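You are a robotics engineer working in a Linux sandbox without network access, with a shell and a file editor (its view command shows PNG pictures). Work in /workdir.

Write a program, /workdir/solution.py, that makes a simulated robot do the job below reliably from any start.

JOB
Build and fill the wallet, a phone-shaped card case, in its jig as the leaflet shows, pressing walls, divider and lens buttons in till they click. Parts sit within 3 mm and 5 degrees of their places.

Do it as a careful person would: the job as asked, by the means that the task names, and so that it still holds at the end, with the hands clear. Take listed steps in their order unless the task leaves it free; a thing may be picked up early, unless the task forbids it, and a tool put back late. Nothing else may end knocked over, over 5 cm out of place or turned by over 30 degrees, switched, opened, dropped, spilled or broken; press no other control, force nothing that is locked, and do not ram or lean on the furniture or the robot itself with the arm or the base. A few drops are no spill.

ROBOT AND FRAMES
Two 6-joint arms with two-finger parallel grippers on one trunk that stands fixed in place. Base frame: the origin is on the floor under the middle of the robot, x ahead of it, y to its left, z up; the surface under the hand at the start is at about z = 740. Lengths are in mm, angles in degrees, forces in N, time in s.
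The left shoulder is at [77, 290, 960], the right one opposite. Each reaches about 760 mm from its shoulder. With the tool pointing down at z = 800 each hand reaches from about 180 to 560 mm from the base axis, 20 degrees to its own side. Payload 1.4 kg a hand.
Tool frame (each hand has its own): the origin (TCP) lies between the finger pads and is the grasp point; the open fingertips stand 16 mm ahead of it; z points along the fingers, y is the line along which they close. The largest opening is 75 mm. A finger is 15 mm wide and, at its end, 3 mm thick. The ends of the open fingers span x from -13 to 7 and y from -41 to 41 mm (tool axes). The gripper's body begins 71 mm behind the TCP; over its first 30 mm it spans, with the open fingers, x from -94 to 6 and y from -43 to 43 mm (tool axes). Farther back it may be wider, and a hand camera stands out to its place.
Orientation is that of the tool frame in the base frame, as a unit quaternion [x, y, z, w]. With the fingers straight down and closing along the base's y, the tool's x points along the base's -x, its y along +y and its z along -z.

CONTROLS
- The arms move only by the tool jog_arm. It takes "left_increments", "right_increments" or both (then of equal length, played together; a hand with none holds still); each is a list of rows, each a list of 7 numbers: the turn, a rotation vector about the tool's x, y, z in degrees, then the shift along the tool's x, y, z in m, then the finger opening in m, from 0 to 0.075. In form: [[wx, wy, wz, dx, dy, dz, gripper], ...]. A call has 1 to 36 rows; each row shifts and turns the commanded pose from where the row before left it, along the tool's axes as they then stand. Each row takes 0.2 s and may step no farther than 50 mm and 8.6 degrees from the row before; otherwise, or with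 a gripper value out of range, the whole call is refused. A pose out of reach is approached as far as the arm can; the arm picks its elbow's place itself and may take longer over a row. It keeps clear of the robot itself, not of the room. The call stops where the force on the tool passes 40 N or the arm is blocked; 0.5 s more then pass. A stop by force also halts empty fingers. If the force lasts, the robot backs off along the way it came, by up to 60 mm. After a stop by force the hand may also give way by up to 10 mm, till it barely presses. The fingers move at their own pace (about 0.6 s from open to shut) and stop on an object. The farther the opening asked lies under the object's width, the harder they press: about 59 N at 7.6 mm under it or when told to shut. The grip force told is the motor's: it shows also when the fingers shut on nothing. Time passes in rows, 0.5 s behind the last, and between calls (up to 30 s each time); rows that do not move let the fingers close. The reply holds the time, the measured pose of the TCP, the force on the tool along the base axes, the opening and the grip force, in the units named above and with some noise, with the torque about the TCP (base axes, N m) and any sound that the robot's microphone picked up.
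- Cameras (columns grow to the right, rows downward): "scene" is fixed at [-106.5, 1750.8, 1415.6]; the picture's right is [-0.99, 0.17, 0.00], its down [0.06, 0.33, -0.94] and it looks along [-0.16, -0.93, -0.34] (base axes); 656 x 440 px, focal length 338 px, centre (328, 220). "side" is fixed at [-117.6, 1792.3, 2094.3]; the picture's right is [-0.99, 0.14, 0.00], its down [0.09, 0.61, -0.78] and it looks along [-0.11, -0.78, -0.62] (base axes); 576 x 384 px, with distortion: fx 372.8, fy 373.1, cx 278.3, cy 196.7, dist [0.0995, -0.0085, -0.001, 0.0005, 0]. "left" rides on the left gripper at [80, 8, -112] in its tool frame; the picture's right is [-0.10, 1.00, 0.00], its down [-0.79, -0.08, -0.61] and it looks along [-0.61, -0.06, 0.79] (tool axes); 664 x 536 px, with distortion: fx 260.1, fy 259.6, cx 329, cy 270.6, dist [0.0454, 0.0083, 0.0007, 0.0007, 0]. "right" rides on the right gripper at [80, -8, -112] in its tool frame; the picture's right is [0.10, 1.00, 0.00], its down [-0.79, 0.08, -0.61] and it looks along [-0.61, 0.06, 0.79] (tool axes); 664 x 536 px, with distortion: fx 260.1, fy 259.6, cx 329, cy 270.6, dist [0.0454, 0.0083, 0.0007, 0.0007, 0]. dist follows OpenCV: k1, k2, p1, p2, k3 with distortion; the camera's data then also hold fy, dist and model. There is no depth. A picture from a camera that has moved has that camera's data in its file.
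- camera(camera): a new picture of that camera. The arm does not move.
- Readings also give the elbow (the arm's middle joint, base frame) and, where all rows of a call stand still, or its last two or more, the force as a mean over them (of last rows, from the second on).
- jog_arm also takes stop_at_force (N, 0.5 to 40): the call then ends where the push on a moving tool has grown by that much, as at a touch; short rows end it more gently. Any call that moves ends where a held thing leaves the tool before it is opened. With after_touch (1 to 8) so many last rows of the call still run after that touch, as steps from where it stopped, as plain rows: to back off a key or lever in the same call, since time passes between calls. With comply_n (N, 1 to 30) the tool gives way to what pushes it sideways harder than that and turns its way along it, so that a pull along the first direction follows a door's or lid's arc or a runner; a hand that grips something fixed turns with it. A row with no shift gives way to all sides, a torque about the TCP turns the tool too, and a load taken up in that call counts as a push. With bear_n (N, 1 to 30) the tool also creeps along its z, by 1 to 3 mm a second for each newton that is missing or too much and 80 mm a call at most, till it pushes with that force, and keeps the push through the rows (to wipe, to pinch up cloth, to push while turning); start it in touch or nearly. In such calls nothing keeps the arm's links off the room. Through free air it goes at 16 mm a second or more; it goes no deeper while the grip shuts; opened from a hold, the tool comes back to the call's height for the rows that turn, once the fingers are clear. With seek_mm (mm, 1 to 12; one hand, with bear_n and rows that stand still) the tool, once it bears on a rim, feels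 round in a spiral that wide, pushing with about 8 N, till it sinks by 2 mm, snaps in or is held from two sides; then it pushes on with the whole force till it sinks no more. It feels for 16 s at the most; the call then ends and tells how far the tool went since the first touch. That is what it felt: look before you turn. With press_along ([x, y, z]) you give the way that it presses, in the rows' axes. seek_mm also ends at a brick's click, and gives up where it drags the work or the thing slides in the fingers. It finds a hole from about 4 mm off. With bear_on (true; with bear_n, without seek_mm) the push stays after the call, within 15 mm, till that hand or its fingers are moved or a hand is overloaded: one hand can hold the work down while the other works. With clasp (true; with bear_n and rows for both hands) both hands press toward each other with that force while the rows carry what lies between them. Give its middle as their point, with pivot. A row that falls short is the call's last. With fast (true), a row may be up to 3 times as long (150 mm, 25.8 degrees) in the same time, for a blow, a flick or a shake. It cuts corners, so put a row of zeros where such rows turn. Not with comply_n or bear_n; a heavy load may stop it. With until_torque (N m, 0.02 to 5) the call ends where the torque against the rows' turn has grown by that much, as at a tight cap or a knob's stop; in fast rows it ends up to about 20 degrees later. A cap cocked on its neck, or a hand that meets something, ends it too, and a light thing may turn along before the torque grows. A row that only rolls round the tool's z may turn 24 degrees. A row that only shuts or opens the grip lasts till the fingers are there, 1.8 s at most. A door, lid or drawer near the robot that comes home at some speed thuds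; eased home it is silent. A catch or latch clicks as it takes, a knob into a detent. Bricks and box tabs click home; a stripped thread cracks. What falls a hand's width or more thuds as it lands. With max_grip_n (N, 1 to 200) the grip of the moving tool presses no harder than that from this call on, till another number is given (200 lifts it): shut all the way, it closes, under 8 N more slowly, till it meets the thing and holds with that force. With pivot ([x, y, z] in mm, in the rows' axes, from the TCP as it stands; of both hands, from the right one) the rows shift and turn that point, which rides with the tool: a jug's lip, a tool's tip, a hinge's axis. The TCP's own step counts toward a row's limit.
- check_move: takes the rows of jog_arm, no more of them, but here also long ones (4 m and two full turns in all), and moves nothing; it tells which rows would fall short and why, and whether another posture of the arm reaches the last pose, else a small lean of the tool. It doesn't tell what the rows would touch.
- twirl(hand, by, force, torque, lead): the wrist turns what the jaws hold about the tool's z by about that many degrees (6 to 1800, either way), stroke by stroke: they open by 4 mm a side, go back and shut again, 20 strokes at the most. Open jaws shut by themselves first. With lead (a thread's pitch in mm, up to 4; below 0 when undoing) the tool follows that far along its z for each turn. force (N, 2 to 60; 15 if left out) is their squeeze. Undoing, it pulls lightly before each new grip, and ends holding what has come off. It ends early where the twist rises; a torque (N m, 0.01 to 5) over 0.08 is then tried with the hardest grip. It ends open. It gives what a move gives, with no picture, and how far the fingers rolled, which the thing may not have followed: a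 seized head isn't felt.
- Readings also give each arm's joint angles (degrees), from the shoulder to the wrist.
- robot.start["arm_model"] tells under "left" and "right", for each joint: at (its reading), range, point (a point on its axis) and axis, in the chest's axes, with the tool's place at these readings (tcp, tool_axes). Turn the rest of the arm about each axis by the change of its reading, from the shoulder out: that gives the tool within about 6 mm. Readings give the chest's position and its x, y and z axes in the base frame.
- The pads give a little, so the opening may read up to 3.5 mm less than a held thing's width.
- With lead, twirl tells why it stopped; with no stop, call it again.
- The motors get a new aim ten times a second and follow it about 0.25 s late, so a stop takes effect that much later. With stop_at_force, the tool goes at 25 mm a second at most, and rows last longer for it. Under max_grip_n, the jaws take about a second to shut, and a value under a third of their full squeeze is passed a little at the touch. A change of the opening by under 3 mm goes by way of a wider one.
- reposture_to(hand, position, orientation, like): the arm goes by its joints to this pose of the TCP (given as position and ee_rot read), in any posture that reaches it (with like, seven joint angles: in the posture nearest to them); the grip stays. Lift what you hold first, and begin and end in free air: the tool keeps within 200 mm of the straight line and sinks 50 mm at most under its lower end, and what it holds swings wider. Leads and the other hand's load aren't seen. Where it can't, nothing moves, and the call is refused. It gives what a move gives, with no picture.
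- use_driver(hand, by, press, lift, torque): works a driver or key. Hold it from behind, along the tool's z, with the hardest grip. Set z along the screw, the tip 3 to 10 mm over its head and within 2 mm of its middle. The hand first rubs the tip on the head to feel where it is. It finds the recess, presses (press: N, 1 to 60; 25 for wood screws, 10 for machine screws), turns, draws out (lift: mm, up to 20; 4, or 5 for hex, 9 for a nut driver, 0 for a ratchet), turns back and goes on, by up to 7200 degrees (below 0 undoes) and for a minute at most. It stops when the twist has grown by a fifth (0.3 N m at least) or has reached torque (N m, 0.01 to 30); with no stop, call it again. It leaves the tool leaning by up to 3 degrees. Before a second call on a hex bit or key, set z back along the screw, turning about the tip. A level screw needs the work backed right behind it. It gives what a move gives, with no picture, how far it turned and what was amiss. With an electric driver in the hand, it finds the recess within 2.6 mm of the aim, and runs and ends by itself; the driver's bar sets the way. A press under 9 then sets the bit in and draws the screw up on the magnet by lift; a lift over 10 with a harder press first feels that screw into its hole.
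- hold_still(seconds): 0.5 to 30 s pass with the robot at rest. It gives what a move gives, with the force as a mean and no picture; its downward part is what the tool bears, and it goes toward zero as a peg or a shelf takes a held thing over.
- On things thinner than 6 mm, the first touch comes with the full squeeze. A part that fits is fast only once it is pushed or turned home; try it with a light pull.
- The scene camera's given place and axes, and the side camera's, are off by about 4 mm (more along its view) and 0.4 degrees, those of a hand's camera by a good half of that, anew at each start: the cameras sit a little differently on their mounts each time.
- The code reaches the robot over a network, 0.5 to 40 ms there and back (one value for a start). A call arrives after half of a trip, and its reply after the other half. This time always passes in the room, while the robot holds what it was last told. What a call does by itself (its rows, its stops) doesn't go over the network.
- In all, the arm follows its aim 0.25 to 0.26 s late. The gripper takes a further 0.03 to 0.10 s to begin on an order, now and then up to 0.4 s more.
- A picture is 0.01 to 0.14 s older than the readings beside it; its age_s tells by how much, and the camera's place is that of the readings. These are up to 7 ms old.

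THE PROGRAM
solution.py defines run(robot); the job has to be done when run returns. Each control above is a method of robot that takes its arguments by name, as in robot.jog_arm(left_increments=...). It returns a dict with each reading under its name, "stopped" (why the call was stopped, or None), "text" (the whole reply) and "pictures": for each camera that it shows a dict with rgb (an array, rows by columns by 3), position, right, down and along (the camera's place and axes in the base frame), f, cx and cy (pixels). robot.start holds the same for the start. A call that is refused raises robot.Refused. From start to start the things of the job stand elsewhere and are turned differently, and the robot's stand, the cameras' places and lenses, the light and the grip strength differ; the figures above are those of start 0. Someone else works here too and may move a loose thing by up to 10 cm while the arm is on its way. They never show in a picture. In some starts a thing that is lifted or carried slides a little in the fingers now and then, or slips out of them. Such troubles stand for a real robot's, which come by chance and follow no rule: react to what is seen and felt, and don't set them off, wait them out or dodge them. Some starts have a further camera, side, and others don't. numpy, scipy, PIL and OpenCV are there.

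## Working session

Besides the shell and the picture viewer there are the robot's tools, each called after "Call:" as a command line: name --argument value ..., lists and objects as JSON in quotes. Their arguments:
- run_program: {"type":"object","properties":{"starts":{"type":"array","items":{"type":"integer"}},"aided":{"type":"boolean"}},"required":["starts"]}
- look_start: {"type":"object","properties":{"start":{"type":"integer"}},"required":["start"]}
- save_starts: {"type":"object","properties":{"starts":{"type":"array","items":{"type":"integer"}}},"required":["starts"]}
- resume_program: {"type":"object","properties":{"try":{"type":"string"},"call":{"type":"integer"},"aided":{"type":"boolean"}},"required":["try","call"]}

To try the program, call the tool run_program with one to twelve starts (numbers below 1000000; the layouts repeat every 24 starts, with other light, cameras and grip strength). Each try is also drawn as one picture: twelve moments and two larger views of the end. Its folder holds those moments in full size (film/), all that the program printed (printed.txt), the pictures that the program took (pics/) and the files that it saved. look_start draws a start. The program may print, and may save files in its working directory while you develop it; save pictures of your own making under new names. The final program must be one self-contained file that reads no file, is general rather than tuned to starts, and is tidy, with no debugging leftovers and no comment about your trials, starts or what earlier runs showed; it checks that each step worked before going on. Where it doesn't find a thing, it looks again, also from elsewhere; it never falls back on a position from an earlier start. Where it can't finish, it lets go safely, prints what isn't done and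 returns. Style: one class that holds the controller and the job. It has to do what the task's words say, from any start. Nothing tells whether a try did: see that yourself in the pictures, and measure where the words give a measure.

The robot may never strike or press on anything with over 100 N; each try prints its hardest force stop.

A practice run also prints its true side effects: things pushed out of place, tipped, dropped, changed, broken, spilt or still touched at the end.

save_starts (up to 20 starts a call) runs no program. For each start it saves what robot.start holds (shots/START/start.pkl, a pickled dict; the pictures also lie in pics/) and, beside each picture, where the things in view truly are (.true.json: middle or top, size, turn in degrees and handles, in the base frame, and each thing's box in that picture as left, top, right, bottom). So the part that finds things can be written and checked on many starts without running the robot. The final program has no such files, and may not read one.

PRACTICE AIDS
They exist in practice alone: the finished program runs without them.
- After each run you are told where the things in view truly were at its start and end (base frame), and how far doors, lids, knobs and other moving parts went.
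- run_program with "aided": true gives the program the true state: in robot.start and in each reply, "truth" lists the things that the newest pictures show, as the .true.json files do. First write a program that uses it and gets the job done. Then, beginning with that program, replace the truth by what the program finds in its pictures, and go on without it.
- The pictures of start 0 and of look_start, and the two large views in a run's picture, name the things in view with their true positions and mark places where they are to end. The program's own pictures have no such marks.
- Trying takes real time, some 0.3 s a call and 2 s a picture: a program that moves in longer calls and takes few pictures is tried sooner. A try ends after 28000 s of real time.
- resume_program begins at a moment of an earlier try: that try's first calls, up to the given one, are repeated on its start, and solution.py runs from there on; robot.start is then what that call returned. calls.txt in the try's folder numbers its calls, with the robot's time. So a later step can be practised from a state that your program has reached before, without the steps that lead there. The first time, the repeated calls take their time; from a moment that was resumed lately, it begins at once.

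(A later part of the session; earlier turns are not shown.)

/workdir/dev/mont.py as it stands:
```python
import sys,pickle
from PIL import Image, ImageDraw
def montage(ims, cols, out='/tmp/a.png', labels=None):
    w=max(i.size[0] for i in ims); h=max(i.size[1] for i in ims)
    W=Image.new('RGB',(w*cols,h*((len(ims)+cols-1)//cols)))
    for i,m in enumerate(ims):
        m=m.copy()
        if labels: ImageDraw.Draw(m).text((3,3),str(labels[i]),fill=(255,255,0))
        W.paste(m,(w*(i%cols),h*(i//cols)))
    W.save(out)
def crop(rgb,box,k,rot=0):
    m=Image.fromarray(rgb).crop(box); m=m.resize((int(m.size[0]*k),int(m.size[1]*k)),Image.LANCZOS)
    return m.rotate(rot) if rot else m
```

```bash
cd /workdir; cat src/f_plan.py; cat src/d_grasp.py
```

```text
    # ------------------------------------------------------------ choosing how to take a part

    def loose(self, but):
        return [part for part in self.things(but)[2:] if not (part.on_stand or part.done)]

    def crowding(self, part, pose, width, spares, swept=None):
        """What it costs that the hand comes down to this pose, the best opening for it, and the loose parts that are
        in the way of the hand or of the points swept."""
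        loose, best = self.loose(part), (np.inf, width + spares[-1], [])
        fixed = [thing for thing in self.things(part) + self.scenery if not any(thing is other for other in loose)]
        for spare in spares:
            points = apply(pose, hand_points(min(width + spare, 75)))
            fingers, body = points[:-len(BODY_POINTS)], points[-len(BODY_POINTS):]
            fingers = np.vstack([fingers, fingers + (0, 0, 3), fingers + (0, 0, 8)])
            room = min(self.room(fingers, fixed), self.room(body, fixed) - 8)
            if room > -1.2:
                fingers = fingers if swept is None else np.vstack([fingers, swept])
                blockers = [other for other in loose
                            if clearance(other.shape, apply(inv(other.pose), np.vstack([fingers, body])), 3).min() < 2.5]
                cost = 4 * max(0, 1 - room / 2) ** 2 + 12 * len(blockers) + (spares[0] - spare) / 4 + spare / 2 * (room < 0)
                best = min(best, (cost, min(width + spare, 75), blockers), key=lambda choice: choice[0])
        return best

    def swept(self, part, pose):
        """Points in the space that a part needs to rise from a pose."""
        points = apply(pose, part.shape.points)
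        inner = (points + points.mean(0)) / 2
        return np.vstack([p + (0, 0, z) for p in (points, inner, (points + inner) / 2) for z in (3, 7, 12)])

    def takings(self, part, arm, grasp):
        """The poses in which the arm could take the part with this grasp, cheapest first."""
        found = []
        for spin, (twist, cost, wider) in itertools.product(spins(part), twists(part)):
            pose = part.pose @ spin @ grasp.grip @ twist @ grasp.hand
            cost += awkward(pose)
            if cost < 6 + min([f[0] for f in found], default=20):
                found.append((cost + self.strain(arm, pose), pose, grasp.width + wider))
        return sorted([f for f in found if f[0] < np.inf], key=lambda f: f[0])[:4]

    def puttings(self, part, arm, grasp, goals):
        """The goals at which the arm could put the part with this grasp, cheapest first."""
        found = []
        for goal in (goal @ spin for goal in goals for spin in spins(part)):
            cost = awkward(goal @ inv(grasp.hold))
            if cost < np.inf:
                found.append((cost + self.strain(arm, goal @ inv(grasp.hold)), goal))
        return sorted([f for f in found if f[0] < np.inf], key=lambda f: f[0])[:4]

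    def best_taking(self, part, grasp, takings):
        best = Record(cost=np.inf)
        for cost, pose, width in takings:
            if cost < best.cost:
                more, opening, blockers = self.crowding(part, pose, width, (13, 10, 7), self.swept(part, part.pose))
                if cost + more < best.cost:
                    best = Record(cost=cost + more, pose=pose, opening=opening, spare=opening - width, blockers=blockers)
        return best

    def best_putting(self, part, grasp, puttings):
        best, handling = Record(cost=np.inf), HANDLING[part.kind]
        for cost, goal in puttings:
            if cost < best.cost:
                drop = handling.lead + .2 - grasp.grip[2, 3] if handling.flat else 0
                more, opening, blockers = self.crowding(part, shift(z=drop) @ goal @ inv(grasp.hold), grasp.width,
                                                        (6,) if handling.flat else (9, 5, 3.5), self.swept(part, goal))
                if cost + more < best.cost:
                    best = Record(cost=cost + more, goal=goal, opening=opening, blockers=blockers)
        return best

    def plan(self, part, goals):
        """The best way for one arm to take a part and put it at one of the goals."""
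        options = []
        for arm, grasp in itertools.product(self.arms, grasps(part)):
            puttings = self.puttings(part, arm, grasp, goals)
            takings = puttings and self.takings(part, arm, grasp)
            if takings:
                options.append((grasp.cost + takings[0][0] + puttings[0][0], arm, grasp, takings, puttings))
        best = Record(cost=np.inf)
        for least, arm, grasp, takings, puttings in sorted(options, key=lambda option: option[0])[:80]:
            if least < best.cost:
                take, put = self.best_taking(part, grasp, takings), self.best_putting(part, grasp, puttings)
                if grasp.cost + take.cost + put.cost < best.cost:
                    best = Record(cost=grasp.cost + take.cost + put.cost, arm=arm, grasp=grasp, take=take, put=put, second=None)
        return best

    def meeting(self, arm, first, second):
        """The cost and the pose of the part at which an arm can best pass it from its grasp to the other arm's."""
        hands = [inv(grasp.hold) for grasp in (first, second)]
        giver, taker = (apply(hand, hand_points(grasp.width + 14)) for hand, grasp in zip(hands, (first, second)))
        n = len(BODY_POINTS)
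        if apart(giver, taker) < 9 or min(apart(giver[-n:], taker), apart(giver, taker[-n:])) < 24:
            return np.inf, None
        up, across = -unit(hands[0][:3, 2] + hands[1][:3, 2]), unit(hands[1][:3, 2] - hands[0][:3, 2]) * arm.side
        level = frame(R=np.array([np.cross(across, up), across, up])) @ shift(*-(hands[0] @ TIP)[:3, 3])
        options = []
        for x, angle, tilt in itertools.product((350, 420), (-40, -20, 0, 20, 40), (-20, 0, 20)):
            pose = inv(self.board_pose()) @ shift(x, 0, 830) @ turn(y=-tilt) @ turn(z=angle) @ level
            options.append((self.strain(arm, pose @ hands[0]) + self.strain(self.other(arm), pose @ hands[1])
                            + (angle / 40) ** 2 + (tilt / 20) ** 2, pose))
        return min(options, key=lambda option: option[0])

    def plan_hand_over(self, part, goals):
        """The best way for one arm to take a part and for the other to take it over and put it at one of the goals."""
        best = Record(cost=np.inf)
        for arm in self.arms if part.kind == 'strip' else ():
            lists = []
            for hand, choose, poses in ((arm, self.best_taking, self.takings), (self.other(arm), self.best_putting, self.puttings)):
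                found = [(g, poses(part, hand, g, *[goals] * (hand is not arm))) for g in grasps(part)]
                found = sorted([(g, p) for g, p in found if p], key=lambda f: f[0].cost + f[1][0][0])[:30]
                lists.append([(g, choose(part, g, p)) for g, p in found])
            pairs = [(first.cost + take.cost + second.cost + put.cost + 6, first, take, second, put)
                     for (first, take), (second, put) in itertools.product(*lists)]
            for cost, first, take, second, put in sorted(pairs, key=lambda pair: pair[0]):
                if cost + 1 >= best.cost:
                    break
                for spin in spins(part):
                    turned = Record(**{**vars(second), 'grip': spin @ second.grip, 'hold': second.hold @ inv(spin)})
                    more, pose = self.meeting(arm, first, turned)
                    if cost + more < best.cost:
                        best = Record(cost=cost + more, arm=arm, grasp=first, take=take, second=turned, meeting=pose,
                                      put=Record(**{**vars(put), 'goal': put.goal @ inv(spin)}))
        return best

    def plan_to_seat(self, part):
        way = self.plan(part, [seat_of(part)])
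        return way if way.cost < 25 else min(way, self.plan_hand_over(part, [seat_of(part)]), key=lambda w: w.cost)

    def spots(self, part, attitudes):
        """Free, level places near both arms where a part could be set down, some for each of these attitudes."""
        pitch, grid = 3., level_grid((-330, 330), (-240, 130), 3., BOARD_Z)
        ground = heights(grid.reshape(-1, 3), self.things(part) + self.scenery).reshape(grid.shape[:2]).astype(np.float32)
        base = apply(self.board_pose(), grid)
        level = (cv2.morphologyEx(ground, cv2.MORPH_GRADIENT, np.ones((3, 3))) < .5) & (ground < BOARD_Z + .5)
        level &= (base[..., 0] > 215) & ((np.abs(grid[..., 0]) > 100) | (np.abs(grid[..., 1]) > 55))
        free = cv2.distanceTransform(np.pad(level, 1).astype(np.uint8), cv2.DIST_L2, 3)[1:-1, 1:-1] * pitch
        order = np.argsort(norm(base[..., :2] - (370, 0)).ravel() - 4 * np.minimum(free, 25).ravel())
        order = order[free.ravel()[order] > 8][::3]
        found = []
        for attitude in attitudes:
            pose, taken = frame(R=attitude[:3, :3]) @ shift(*-(part.shape.lo + part.shape.hi) / 2), []
            outline = apply(pose, part.shape.points[::3])[:, :2]
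            for place in grid.reshape(-1, 3)[order]:
                i, j = np.clip(((outline + place[:2] - grid[0, 0, :2]) / pitch).round().astype(int), 0, (219, 123)).T
                if free[j, i].min() > 8 and all(norm(place - other) > 90 for other in taken):
                    taken.append(place)
                    found.append(resting(part.shape, shift(*place) @ pose, [self.board], (.5 * (part.kind == 'end'), 0)))
                if len(taken) == 2:
                    break
        return found

    def plan_parking(self, part):
        """The best way to set a part down elsewhere so that it can go on to its seat from there."""
        spots, here, best = self.spots(part, lying(part)), (part.pose, part.on_stand), Record(cost=np.inf)
        for _ in range(10):
            way = self.plan(part, spots)
            if way.cost >= best.cost:
                break
            spots = [spot for spot in spots if not any(near(spot @ spin, way.put.goal, 60, 10) for spin in spins(part))]
            part.pose, part.on_stand = way.put.goal, False
            onward = self.plan_to_seat(part).cost
            part.pose, part.on_stand = here
            way.cost += min(onward, 60)
            best = min(best, way, key=lambda w: w.cost)
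            if onward < 25:
                break
        return best


# ---------------------------------------------------------------- grasps

SAFE_Z = 795.
SEARCH = ((0, 0), (0, 0), (0, -1), (0, 0), (1.2, 0), (-1.2, 0), (0, 1), (2, 0), (-2, 0), (0, 0), (1, -1.5), (-1, 1.5))

# For each kind of part: the grip in N; how high over its seat it first meets the rim; the push that takes it in;
# how well it is lined up (mm along and across, degrees); and how well it must sit in the end (mm, degrees).
HANDLING = {kind: Record(grip=grip, lead=lead, push=push, aim=np.array(aim), fit=fit,
                         clicks=kind in ('strip', 'end', 'lens'), flat=kind in ('pin', 'sim', 'card'))
            for kind, grip, lead, push, aim, fit in (
                ('insert', 30, 2.6, 2.5, (.7, .7, .7), (1.6, 2.5)), ('pin', 18, POCKET + 2.5, 0, (.45, .35, 1.5), (1.6, 8)),
                ('sim', 18, POCKET + 2.5, 0, (.45, .35, 1), (1.6, 5)), ('strip', 50, 2.4, 3, (.8, .7, .5), (2.2, 3.5)),
                ('end', 50, 2.4, 3, (.8, .7, .8), (2.2, 3.5)), ('card', 20, 10.5, 0, (1, 1, 1), (2.2, 3.5)),
                ('cover', 50, LIP + .5, 1, (.6, .6, .4), (1.7, 2.5)), ('lens', 35, 4, 3, (.7, .7, 10), (2.2, 4.5)))}


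def spins(part):
    """The turns that leave a part as it was."""
    return [turn(z=angle) for angle in range(0, 360, {'strip': 180, 'lens': 15}.get(part.kind, 360))]


def lying(part):
    """The attitudes in which a part may be set down. A lens that is turned far enough off its head falls on its side."""
    rolls = (0, 90) if part.kind == 'strip' else (0,)
    if part.kind == 'lens' and lean(part.pose) > 50:
        rolls = (105,) if lean(part.pose) > 135 else (0, 90)
    return [turn(z=angle) @ turn(x=roll) for roll in rolls for angle in range(0, 360, 30)]


def pinches(part):
    """Where the fingertips may hold a part, as (grip, width, cost). The grip is a frame at the fingers' ends, with
    y along their closing and z back toward the hand."""
    if part.kind == 'insert':
        found = [(shift(0, y, 2.8) @ turn(z=90), 36.1, abs(y) / 8) for y in (-16, -8, 0, 8)] + [(shift(-2, 0, 2.8), 58.1, .5)]
    elif part.kind == 'pin':
        found = [(shift(z=.1), 10, 0)]
    elif part.kind == 'sim':
        found = [(shift(z=.1), 15, 0), (shift(z=.1) @ turn(z=90), 25, 4.5)]
    elif part.kind == 'card':
        found = [(shift(x, 0, .1), 54, abs(x) / 8) for x in (-15, 0, 15)]
    elif part.kind == 'cover':
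        found = [(shift(56, 0, 5.5) @ turn(z=90), 26, 0), (shift(56, 0, 5.5), 54, 1)]
    elif part.kind == 'lens':
        found = [(shift(z=5) @ turn(x=180) if lean(part.pose) > 135 else shift(z=2), 16.9, 0)]
    else:
        half, (inner, top) = part.shape.hi[0], SHELF if 'grey' in part.name else (WALL / 2, part.shape.hi[2])
        found = [(shift(x, (inner - WALL / 2) / 2, z), inner + WALL / 2, (x / 14) ** 2 + z / 2)
                 for x in np.arange(-40, 41, 8) if abs(x) < half - 12 for z in (2.2, top / 2 + .1)]
        if part.kind == 'strip':
            found += [(shift(x, 0, top / 2) @ turn(x=90) @ shift(z=.7 - WALL / 2), top, abs(x) / 30)
                      for x in ((-48, -14, 14, 48) if half > 50 else (-24, -18, 18, 24))]
    both_ways = part.kind not in ('strip', 'lens')
    return [(grip @ turn(z=flip), width, cost) for grip, width, cost in found
            for flip in (0, 180) if not flip or both_ways or abs(grip[2, 2]) < .5]


def leaning(tilt):
    """The tool's pose in a grip; tilt leans the hand toward its camera. The fingers' lowest corner is level with the grip."""
    x, sin, cos = (PAD - 3) * np.tanh(tilt / 12), np.sin(np.radians(tilt)), np.cos(np.radians(tilt))
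    return shift(z=3 * cos + PAD * abs(sin) - x * sin) @ turn(y=-tilt) @ DOWN @ shift(-x, 0, 3 - FINGER_END)


def grasps(part):
    """All ways to hold a part; hold is its pose in the tool's frame."""
    tilts = np.r_[-120, -105, np.arange(-90, 91, 7.5), 105, 120] if part.kind == 'lens' else np.arange(-37.5, 46, 7.5)
    return [Record(grip=grip, hand=leaning(tilt), hold=inv(grip @ leaning(tilt)), width=width, cost=cost)
            for grip, width, cost in pinches(part) for tilt in tilts]


def twists(part):
    """How far the fingers may be askew on a loose part, which then turns to fit them; the cost of that, and how much
    wider it makes the part."""
    turns = [(0, 0)]
    if part.kind in ('strip', 'end') and not part.done:
        turns += [(-12, 0), (12, 0), (-24, 0), (24, 0), (0, -15), (0, 15), (-15, -15), (-15, 15), (15, -15), (15, 15)]
    return [(shift(z=2) @ turn(x=roll) @ turn(z=yaw) @ shift(z=-2), (roll / 10) ** 2 + (yaw / 6) ** 2, abs(roll) / 10 + abs(yaw) / 4)
            for roll, yaw in turns]


def awkward(pose):
    """How unwelcome a tool pose's lean is."""
    tilt, roll = np.degrees(np.arcsin(np.clip((-pose[2, 0], pose[2, 1]), -1, 1)))
    return np.inf if pose[2, 2] > -.55 else (tilt / 20) ** 2 + (roll / 15) ** 2


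def middle(part):
    return apply(part.pose, (part.shape.lo + part.shape.hi) / 2)


def seat_of(part):
    """Where a part belongs, given where the part that bears it truly sits."""
    return part.host.pose @ inv(part.host.seat) @ part.seat if part.host.done else part.seat


def misplaced(part, goal):
    """The nudge, in the goal's axes, from there to the part; a turn that leaves it as it was doesn't count."""
    d = min((offset(inv(goal) @ part.pose @ spin, np.eye(4)) for spin in spins(part)), key=lambda d: abs(d[5]))
    return d * (1, 1, 1, 1, 1, part.kind != 'lens')


def on_rim(part, miss):
    """For each axis of its pocket, how much speaks for a sim or the pin lying on the rim: it is then high, tilted
    and off the middle."""
    high = miss[2] - (.2 if part.kind == 'pin' else .55)
    return 4 * high + (np.abs(miss[[4, 3]]) - 1.75) / 3 + np.abs(miss[:2]) - .75 + (0, .05 * abs(miss[5]))


def squeeze_past(part):
    """A wall passes those before it with hardly any room. Gives the way outward from them, and how high it then
    still is over its slot."""
    top = WALL_HEIGHT if part.kind == 'end' else DIVIDER_HEIGHT
    return (unit(part.seat[:2, 3]), top - TAB_HEIGHT) if 'wall' in part.name else None


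def heights(points, things):
    """The height of the topmost surface at these places."""
    above = np.array((0, 0, 1e6))
    rays = unit(np.c_[points[:, :2], np.full(len(points), BOARD_Z)] - above)
    depth = np.full(len(rays), 1e7)
    for thing in things:
        cast(thing.shape, apply(inv(thing.pose), above), rays @ thing.pose[:3, :3], depth)
    return np.maximum(above[2] + depth * rays[:, 2], TABLE_Z)


def resting(shape, pose, things, freedom=(.5, .5)):
    """The pose let down on the things below it; it may tip about its level x and y by freedom radians."""
    centre, skin = (shape.lo + shape.hi) / 2, shape.points
    skin = np.vstack([skin, skin * (1, 1, 0)]) if shape.hi[2] < 1.2 else skin
    for _ in range(2):
        points, mid = apply(pose, skin), apply(pose, centre)
        axes = rot((0, 0, np.degrees(np.arctan2(pose[1, 0], pose[0, 0]))))
        x, y, _ = ((points - mid) @ axes).T
        best = linprog((1, 0, 0), -np.c_[np.ones(len(x)), y, -x], points[:, 2] - heights(points, things),
                       bounds=[(None, None)] + [(-f / 2, f / 2) for f in freedom]).x
        pose = nudge(pose @ shift(*centre), np.r_[0, 0, best[0], axes @ np.degrees((*best[1:], 0))]) @ shift(*-centre)
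    return pose


def apart(a, b):
    """The least distance between two sets of points."""
    return cdist(a, b).min()
```

```bash
cd /workdir; cat src/d_arm.py; cat src/f_find.py; cat dev/story.sh; ls runs/042_start109 | head -40
```

```text
# ---------------------------------------------------------------- an arm

DOWN, TIP = turn(y=180), shift(2, 0, 12.5)
PAD, FINGER_END = 7.2, 16.5                          # half a fingertip's width, and its end along the tool's z
JOINT_RANGE = np.array([(-100, 100), (-88, 118), (-88, 85), (-178, -2), (-88, 88), (-118, 118)], float)
FRICTION = np.array([.2, .85, .3, .15, .25, .22])    # how far a joint trails its aim, in degrees
SPRING = np.radians([80, 80, 80, 10, 10, 10])        # N m for each degree that it is held back

# What may be wrong with an arm's readings, as standard deviations: for each joint its zero, its sag, its
# backlash and what changes from place to place; and where the shoulder sits.
ARM_DOUBT = np.r_[[1.6] * 6, .5, 1, 1, 1, .7, .4, [.1] * 6, [.25] * 6, [2] * 3]
PLAY = slice(18, 24)


def arm_frames(side, q):
    """The shoulder, the elbow, the wrist's two joints and the tool (base frame); side is 1 on the left, else -1."""
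    shoulder = frame((60, 300 * side, 960), rot((0, 0, q[0]))) @ frame((20, 0, 0), rot((0, q[1], 0)))
    elbow = shoulder @ frame((0, 0, 264), rot((0, q[2], 0)))
    pitch = elbow @ frame((245, 0, 60), rot((0, q[3], 0)))
    wrist = pitch @ frame((0, 0, -74), rot((q[4], 0, 0)) @ rot((0, 0, q[5])))
    return shoulder, elbow, pitch, wrist, wrist @ frame((-44, 0, -166.3), DOWN[:3, :3])


def arm_jacobian(side, q, point):
    """How a point of the tool's frame shifts and the tool turns for a degree of each joint (base frame)."""
    shoulder, elbow, pitch, wrist, tool = arm_frames(side, q)
    axes = np.array([(0, 0, 1), shoulder[:3, 1], elbow[:3, 1], pitch[:3, 1], pitch[:3, 0], wrist[:3, 2]])
    pivots = np.array([(60, 300 * side, 960), shoulder[:3, 3], elbow[:3, 3], pitch[:3, 3], wrist[:3, 3], wrist[:3, 3]])
    return np.c_[np.radians(np.cross(axes, apply(tool, point) - pivots)), axes].T


def read_joints(side, angles, position):
    """The joint readings in this file's signs, refined by the finer reading of the tool's place."""
    q = (np.delete(np.array(angles, float), 2) - (0, 0, 90, 90, 90, 0)) * (-side, 1, 1, 1, side, side)
    J = arm_jacobian(side, q, (0, 0, 0))[:3]
    return q + J.T @ np.linalg.solve(J @ J.T + 3 * np.eye(3), position - arm_frames(side, q)[-1][:3, 3])


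def arm_joints(side, T):
    """The joint angles for a tool pose in the base frame; beyond reach the elbow's angle leaves its range."""
    x, y, z = apply(T, (-44, 0, -166.3)) - (60, 300 * side, 960)
    yaw = np.degrees(np.arctan2(y, x))
    M = rot((0, 0, -yaw)) @ T[:3, :3] @ DOWN[:3, :3]
    pitch = np.arctan2(M[0, 2], M[2, 2])
    out, up, forearm = np.hypot(x, y) - 20 + 74 * np.sin(pitch), z + 74 * np.cos(pitch), np.hypot(245, 60)
    reach = (out * out + up * up - 264 ** 2 - forearm ** 2) / (2 * 264 * forearm)
    bend = np.arccos(np.clip(reach, -1, 1))
    shoulder = np.arctan2(out, up) - np.arctan2(forearm * np.sin(bend), 264 + forearm * np.cos(bend))
    elbow = bend - np.arctan2(245, 60) - 10 * max(reach - 1, 0)
    return np.r_[yaw, np.degrees((shoulder, elbow, pitch - shoulder - elbow, -np.arcsin(np.clip(M[1, 2], -1, 1)),
                                  np.arctan2(M[1, 0], M[1, 1])))]


def joint_room(q):
    """Degrees to the nearest joint limit; the straight elbow counts as one."""
    return min((q - JOINT_RANGE[:, 0]).min(), (JOINT_RANGE[:, 1] - q).min(), (q[2] + 76) / 4)


def joint_error(errors, q, pull):
    """How far the joints truly are from their readings q; pull is the way that each was last drawn."""
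    upper, fore, hand, across = np.sin(np.radians((q[1], q[1] + q[2] + 76, -q[1:4].sum(), q[4])))
    load = (q[0] / 60, upper + .7 * fore + .25 * hand - 1.2, fore + .35 * hand - .8, hand, across, q[5] / 90)
    return errors[:6] + errors[6:12] * load + errors[12:18] * pull + errors[PLAY]


# A finger as two hulls in the tool's frame, y counted outward from its pad.
FINGER = (((7, 0, 15), (7, 2.3, 15), (-2, 0, 15), (-12, 0, 5), (6, 7.5, -6), (6, 1, -6), (-20, 0, -4)),
          ((6, 7.5, -6), (5, 27, -40), (5, 28, -50), (5, 27, -62), (5, 4, -62), (-46, 0, -43), (-20, 0, -4), (6, 1, -6)))


def finger_edges(gap):
    """Points on the outline of both fingertips, the way that each edge runs, and which finger it is on."""
    points = [(7 - s, 2.45 + 4.85 * s, 14.8 - 22 * s) for s in np.linspace(.1, .85, 14)] + [(7, y, 14.8) for y in (.6, 1, 1.3)]
    along = [(-1, 4.85, -22)] * 14 + [(0, 1, 0)] * 3
    side = np.repeat((1, -1), len(points))
    mirror = np.c_[np.ones(len(side)), side, np.ones(len(side))]
    return (np.tile(points, (2, 1)) + (0, gap / 2, 0)) * mirror, unit(np.tile(along, (2, 1)) * mirror) * side[:, None], side


def fit_mount(mount, shots):
    """Corrects a camera's place on its hand from (view, gap) pairs of the fingers before something bright."""
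    tip, d = np.array((7., 0, 16)), np.zeros(7)
    belief = np.diag(np.array((3, 3, 3, .3, .3, .3, .4)) ** -2.)
    for reach in (8, 6, 4, 2.5, 1.5, 1.2, 1.2):
        weight, pull, fits = belief.copy(), -belief @ d, []
        for view, gap in shots:
            points, along, side = finger_edges(gap + 2 * d[6])
            points = (points - tip) @ rot(d[3:6]).T + tip + d[:3]
            step = np.full((len(side), 3), 80.)
            miss, strength, moves = match_edges(Record(**{**vars(view), 'pose': mount}), points, along, step, reach)
            J = np.c_[moves, np.radians(np.cross(points - tip, moves)), moves[:, 1] * side]
            w = 2 * np.clip(strength / 25, 0, 1) ** 2 * np.clip(1 - (miss / reach / 1.5) ** 2, 0, 1) ** 2
            weight, pull = weight + J.T @ (J * w[:, None]), pull + J.T @ (w * miss)
            fits += list((strength > 15) & (np.abs(miss) < .5))
        d += np.linalg.solve(weight, pull)
    return inv(frame(tip + d[:3], rot(d[3:6])) @ frame(-tip)) @ mount, np.mean(fits)


def finger_points():
    heights = np.array((FINGER_END, 14.5, 12, 9, 6, 2, -3, -10, -20, -32, -45, -60))
    backs = np.interp(heights, (-43, -10, 6, FINGER_END), (-46, -25, -12.5, -PAD))
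    outers = np.interp(heights, (-40, -6, FINGER_END), (27, 7.5, 3))
    return np.array([(x, y, z) for z, back, outer in zip(heights, backs, outers)
                     for x in np.linspace(back, PAD, 7) for y in (0, outer)])


FINGER_POINTS = finger_points()
BODY_POINTS = np.array([*itertools.product((-94, -60, -25, 8), (-48, -24, 0, 24, 48), (-70, -100)),
                        *itertools.product((-80, -8), (-35, 35), (-135, -190)),
                        *itertools.product((40, 65, 98), (-30, 0, 30), (-96, -135))], float)


def hand_points(gap):
    """Points all over a hand, in the tool's frame."""
    finger = FINGER_POINTS + (0, gap / 2, 0)
    return np.vstack([finger, finger * (1, -1, 1), BODY_POINTS])


def arm_spine(side, q):
    """Points along an arm's links (base frame) that have about 45 mm of arm round them."""
    shoulder, elbow, pitch, wrist, tool = arm_frames(side, q)
    return np.vstack([np.linspace(shoulder[:3, 3], elbow[:3, 3], 4), apply(elbow, np.linspace((30, 0, 60), (245, 0, 60), 5)),
                      apply(pitch, [(25, 0, -50)]), apply(tool, [(-44, 0, -166), (-44, 0, -115)])])


def in_trunk(points):
    """Which of these points (base frame) lie in the slab that the arms stand on."""
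    return (points[:, 0] < 165) & (points[:, 2] < 856)


def meets_trunk(side, q):
    """Whether the hand meets the robot itself at these joint angles, or its camera can't see past that."""
    points = np.vstack([hand_points(40), np.linspace((80, 0, -112), (40, 0, 20), 12)])
    return in_trunk(apply(arm_frames(side, q)[-1], points)).any() or q[1] < -30 or -side * q[0] > 80

    # ------------------------------------------------------------ finding the parts

    def identify(self, part, pose, views):
        """The best fit of a part about a pose, over the ways that it may be rolled or turned there. One that was
        upset may stand on its head; taken for upright, it would seem sunk into the ground."""
        centre, others = shift(*(part.shape.lo + part.shape.hi) / 2), self.things(part)
        freedom = {'strip': (0, .4), 'lens': (0, 0)}.get(part.kind, (.6, .4))

        def fitted(seed):
            fit = fit_shape(part.shape, seed, views, others, (6, 4, 3, 2, 1.5, 1.2, 1.2),
                            stiffness(seed, (4, 4, 3), (8, 8 if part.kind == 'lens' else 5, 5)))
            sunk = part.upset * max(0, -.8 - self.room(apply(fit.pose, part.shape.points), others))
            fit.worth = fit.share * fit.count ** .25 * np.exp(-(sunk / 2) ** 2) * (.9 if lean(fit.pose) > 135 else 1)
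            return fit

        rolls = {'strip': (0, -30, 30, -90, 90) + (180,) * part.upset, 'lens': (0, -30, 30)}.get(part.kind, (0,))
        seeds = [pose @ centre @ turn(x=roll) @ inv(centre) for roll in rolls]
        seeds += [resting(part.shape, seed, others, freedom) for seed in seeds] + [part.pose] * (part.pose is not None)
        best = max(map(fitted, seeds), key=lambda fit: fit.worth)
        if best.share < .55 and part.kind != 'lens':
            seeds = [nudge(best.pose @ centre, np.r_[aside * pose[:2, 1], 0, 0, 0, angle]) @ inv(centre)
                     for aside, angle in itertools.product((-4, 0, 4), (-20, -10, 0, 10, 20))]
            best = max([best] + [fitted(resting(part.shape, seed, others, freedom)) for seed in seeds], key=lambda fit: fit.worth)
        rested = resting(part.shape, best.pose, others, (0, .1) if part.kind == 'strip' else (.1, .1))
        fit = fit_shape(part.shape, rested, views, others, (2, 1.5, 1.2), stiffness(np.eye(4), (2, 2, .05), (.2, .2, 3)))
        if fit.share > best.share - .1 or 0 < (rested @ centre - best.pose @ centre)[2, 3] < 3.5:
            best.pose = fit.pose
        return best

    def find(self, part, views, x=(-440, 440), y=(TABLE_EDGE, 230), tries=4):
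        """The best fit of a part to what the views show in a region; its merit tells how sure that is."""
        views = trusted(views)
        if not views:
            return Record(merit=0.)
        comparisons = [compare(view, self.things(part), self.scenery) for view in views]
        attitudes = {'lens': ((0, 1), (55, .9), (100, .6), (180, .35)), 'end': ((0, 1), (180, .8))}.get(part.kind, ((0, 1),))
        places = sorted([(score * likely, pose) for roll, likely in attitudes for score, pose in
                         search_shape(part.shape, turn(x=roll), comparisons, x, y, (747, 754, 761))], key=lambda place: -place[0])
        centre, best, tried = (part.shape.lo + part.shape.hi) / 2, Record(merit=0.), []
        taken = [middle(other) for other in self.things(part)[2:] if other.kind == part.kind == 'lens'] + part.not_at
        for score, pose in places:
            spot = apply(pose, centre)
            if len(tried) == tries or 1.2 * score < best.merit:
                break
            if any(norm((spot - other)[:2]) < 11 for other in taken) or any(near(pose, other, 8, 30) for other in tried):
                continue
            tried.append(pose)
            showing = [view for view in views if shows(view, project(view, spot))]
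            fit = self.identify(part, pose, sorted(showing, key=lambda view: norm(view.pose[:3, 3] - spot))[:3])
            fit.score, fit.merit = score, score * min(1.2, fit.share / .7) ** 2
            best = max(best, fit, key=lambda f: f.merit)
        return best

    def survey(self):
        """Views of the whole table from above."""
        if not self.overview:
            self.overview = [self.inspect(np.array((x * side, y, 750.)), 280)
                             for side in (-1, 1) for x, y in ((90, -105), (280, -105), (280, 75), (90, 75))]
        return self.overview

    def take_stock(self):
        """Finds the leaflet and the parts that lie about, the large ones first; doubtful ones from close up."""
        views = trusted(self.survey())
        pose = search_leaflet([compare(view, self.things(), []) for view in views])
        self.scenery = [] if pose is None else [Record(shape=leaflet_shape(), pose=pose)]
        for part in sorted(self.parts, key=lambda part: (part.kind != 'end', -part.shape.hi[0])):
            if part.pose is None:
                fit = self.find(part, views)
                part.pose, part.merit = fit.pose if fit.merit > .05 else None, fit.merit
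        for part in self.parts:
            if not part.done and part.merit < (.05 if part.kind == 'lens' else .4):
                self.examine(part)

    def lose(self, part):
        """Forgets where a part is."""
        part.last_place = part.last_place if part.pose is None else middle(part)
        part.pose, part.upset, self.overview = None, True, []
        part.on_stand = part.landmark = part.examined = part.done = False

    def search(self, part):
        """Looks for a part round the place where it was last known, then all over the table."""
        fit, place, part.last_place = Record(merit=0.), part.last_place, None
        if place is not None:
            views = [self.inspect(np.r_[place[:2] + (x, 0), 750], 260) for x in (-60, 60)]
            fit = self.find(part, views, place[0] + (-170, 170), np.maximum(place[1] + (-170, 170), TABLE_EDGE))
        if fit.merit < .45:
            fit = max(fit, self.find(part, self.survey()), key=lambda f: f.merit)
        part.pose, part.merit = fit.pose if fit.merit > .05 else None, fit.merit

    def close_ups(self, place, distance=180):
        views = [self.inspect(place, distance)]
        return trusted(views + [self.inspect(place, distance, unlike=[view for view in views if view])])

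    def examine(self, part):
        """Makes sure of a loose part's pose from two sides, close up."""
        for attempt in range(9):
            if part.on_stand or part.examined:
                return True
            part.not_at = part.not_at if attempt % 4 else []
            if part.pose is None:
                self.search(part)
            if part.pose is None:
                self.overview, part.not_at = [], []
                self.find_board(self.arms[attempt % 2])
                continue
            place, reach = middle(part), np.array((-1, 1)) * (norm(part.shape.hi - part.shape.lo) / 2 + 30)
            fit = self.find(part, self.close_ups(place), place[0] + reach, place[1] + reach)
            agrees = fit.merit > 0 and fit.share > .6 and norm(misplaced(part, fit.pose)[:3]) < 5
            merit, part.merit = max(fit.merit, agrees * part.merit * .8), 0
            if merit > (.14 if part.kind == 'lens' else .3):
                part.pose, part.examined, part.not_at = fit.pose, True, []
            else:
                if not part.not_at:
                    self.lose(part)
                part.pose, part.not_at = None, part.not_at + [place]
        return part.examined

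    def confirm(self, part, view):
        """Checks in a new view that a part is where it was, and refines that."""
        free = ((2, 2, .1), (.2, .2, 3)) if part.on_stand else ((2, 2, .2), (.7, .7, 2))
        fit = self.refit(part, [view], stiffness(frame(R=part.pose[:3, :3] if part.on_stand else np.eye(3)), *free))
        if fit.share < .28:
            self.lose(part)
            return False
        part.pose = fit.pose
        return True
show () 
{ 
    grep -E "^>>|heard" runs/$1/live.txt | awk -v a=$2 -v b=$3 '{n=0; for(i=1;i<=4;i++) if ($i ~ /^[0-9]+$/){n=$i;break}; if(n==0) n=last; last=n; if(n>=a && n<=b) print}' | grep -v follow | sed 's/  */ /g' | cut -c1-150
}
calls.pkl
calls.txt
case_322.pkl
case_356.pkl
case_404.pkl
case_423.pkl
case_442.pkl
case_785.pkl
case_793.pkl
case_801.pkl
film
film.png
fits
k0.pkl
k1.pkl
k10.pkl
k11.pkl
k12.pkl
k13.pkl
k2.pkl
k3.pkl
k4.pkl
k5.pkl
k6.pkl
k7.pkl
k8.pkl
k9.pkl
live.txt
log.txt
pics
printed.txt
solution.py
```

```bash
cd /workdir; . dev/story.sh; show 042_start109 798 812; echo; show 042_start109 876 916; cat dev/lib.py | head -60
```

```text
>> sight 801 [-0.05 0.42 -0.26 -1.53 -2.32 -0.72] 
>> PARK 801 near lens
>> find 806 near lens 2 0.72/0.33 lean 90 [278. 87. 768.] 
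>> TAKE 806 near lens right cost 33.7 open 30 26 grip [0. 0. 2.] tilt 105 
>> LOSE 808 near lens
>> took 808 False gap 30.2 
>> TAKE 808 cover right cost 3.6 open 39 35 grip [56. 0. 5.5] tilt 8 

876 jog l 5 tip [ 52.44 14.29 776.24] F [-0.8 0.5 0.7] gap 15.4 30.7 heard: snap
>> DONE 879 far lens clock 1629.0
>> find 884 near lens 2 0.28/0.28 lean 0 [266. -82. 755.] 
>> find 902 near lens 8 0.97/0.72 lean 0 [ -12. -189. 746.] 
>> find 908 near lens 2 0.81/0.51 lean 0 [ -12. -189. 746.] 
>> PARK 908 near lens
>> RUB 908 near lens [12.43 32.72]
>> find 914 near lens 2 0.91/0.78 lean 0 [ -11. -189. 746.] 
>> PARK 914 near lens
>> RUB 914 near lens [12.37 32.74]
import glob,pickle,json,time,os
exec(compile("".join(open(f).read() for f in sorted(glob.glob("/workdir/src/*.py"))),"src","exec"))
exec(open('/workdir/dev/mont.py').read())
np.set_printoptions(suppress=True,linewidth=200,precision=2)
def overlay(view,things,others,k=2,c=None,w=100,gam=.7):
    im=np.array(Image.fromarray(np.clip((view.rgb/255.)**gam*255,0,255).astype(np.uint8)).resize([int(x*k) for x in view.size],Image.LANCZOS))
    for i,t in enumerate(things):
        e=visible_edges(view,t,others)
        for p in (project(view,apply(t.pose,e.points))+.5)*k-.5:
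            cv2.circle(im,(int(round(p[0]*8)),int(round(p[1]*8))),5,[(255,0,0),(0,255,0),(0,255,255)][i%3],-1,cv2.LINE_AA,3)
    im=Image.fromarray(im)
    return im if c is None else im.crop([int(k*x) for x in (c[0]-w,c[1]-w*.75,c[0]+w,c[1]+w*.75)])
class Fake:
    def __init__(s,start): s.start=start; s.pic=None
    def camera(s,camera): return s.pic or s.start
def start_of(n): return pickle.load(open(f'/workdir/shots/{n}/start.pkl','rb'))
def truth_of(n):
    T={}
    for f in glob.glob(f'/workdir/shots/{n}/pics/*.true.json'):
        for t in json.load(open(f))['things']: T[t['name'],tuple(t['centre'])]=t
    return list(T.values())
def load_run(run):
    d=glob.glob(f'/workdir/runs/{run}*')[0]
    S,C=pickle.load(open(d+'/calls.pkl','rb'))
    fs=[f for f in sorted(glob.glob(d+'/pics/*.png'),key=lambda f:int(os.path.basename(f).split('_')[0])) if not os.path.basename(f).startswith('000')]
    class Lazy(dict):
        def __missing__(s,k): return np.array(Image.open(s['file']).convert('RGB'))
    for c in S.get('pictures',{}): S['pictures'][c]=Lazy(S['pictures'][c],file=f'{d}/pics/000_{c}.png')
    cams=[c for c in C if c[0]=='camera']
    for c,f in zip(cams,fs[-len(cams):]):
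        h=c[1]['camera']; c[2]['pictures'][h]=Lazy(c[2]['pictures'][h],file=f)
    return d,S,C
class Replay:
    class Refused(Exception): pass
    def __init__(s,run): s.dir,s.start,s.C=load_run(run); s.i=0; s.stop=10**9
    def __getattr__(s,name):
        def call(**kw):
            if s.i>=min(s.stop,len(s.C)): raise StopIteration
            c=s.C[s.i]; s.i+=1
            assert c[0]==name,(s.i,c[0],name)
            return c[2]
        return call
def revive(d):
    v=Record(**d); v.image=cv2.GaussianBlur(v.rgb.astype(np.float32),(0,0),.6); return v
def shown(run,name): return [revive(d) for d in pickle.load(open(glob.glob(f'/workdir/runs/{run}*')[0]+f'/show_{name}.pkl','rb'))]
def unpack(d):
    d=dict(d); d['rgb']=cv2.imdecode(d.pop('png'),1); d['hidden']=cv2.imdecode(d.pop('hid'),0); return revive(d)
SURVEYS=[0,1,2,4,6,7,8,9,11,12,15,23]
def survey_of(n):
    D=pickle.load(open(glob.glob(f'/workdir/runs/*_start{n}/survey.pkl')[-1],'rb'))
    w=WalletBuilder(Fake(start_of(n))); w.errors[:3]=D['board']
    D['views']=[unpack(v) for v in D['survey']]; D['first']=[unpack(v) for v in D['first']]
    return w,D
def state(path):
    w=WalletBuilder.__new__(WalletBuilder); d,n=pickle.load(open('/workdir/runs/'+path+'.pkl','rb')); w.__dict__.update(d)
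    for p, q in zip(w.parts, make_parts(w.back)): p.shape, p.seat, p.merit, p.upset = q.shape, q.seat, getattr(p,'merit',0), getattr(p,'upset',False)
    return w
def grabbed(run,name,n):
    st,a,kw=pickle.load(open('/tmp/g_%s_%s_%d.pkl'%(run,name,n),'rb')); w=WalletBuilder.__new__(WalletBuilder); w.__dict__.update(st); w.overview=[]
    for p in w.parts: p.upset=getattr(p,'upset',False)
```

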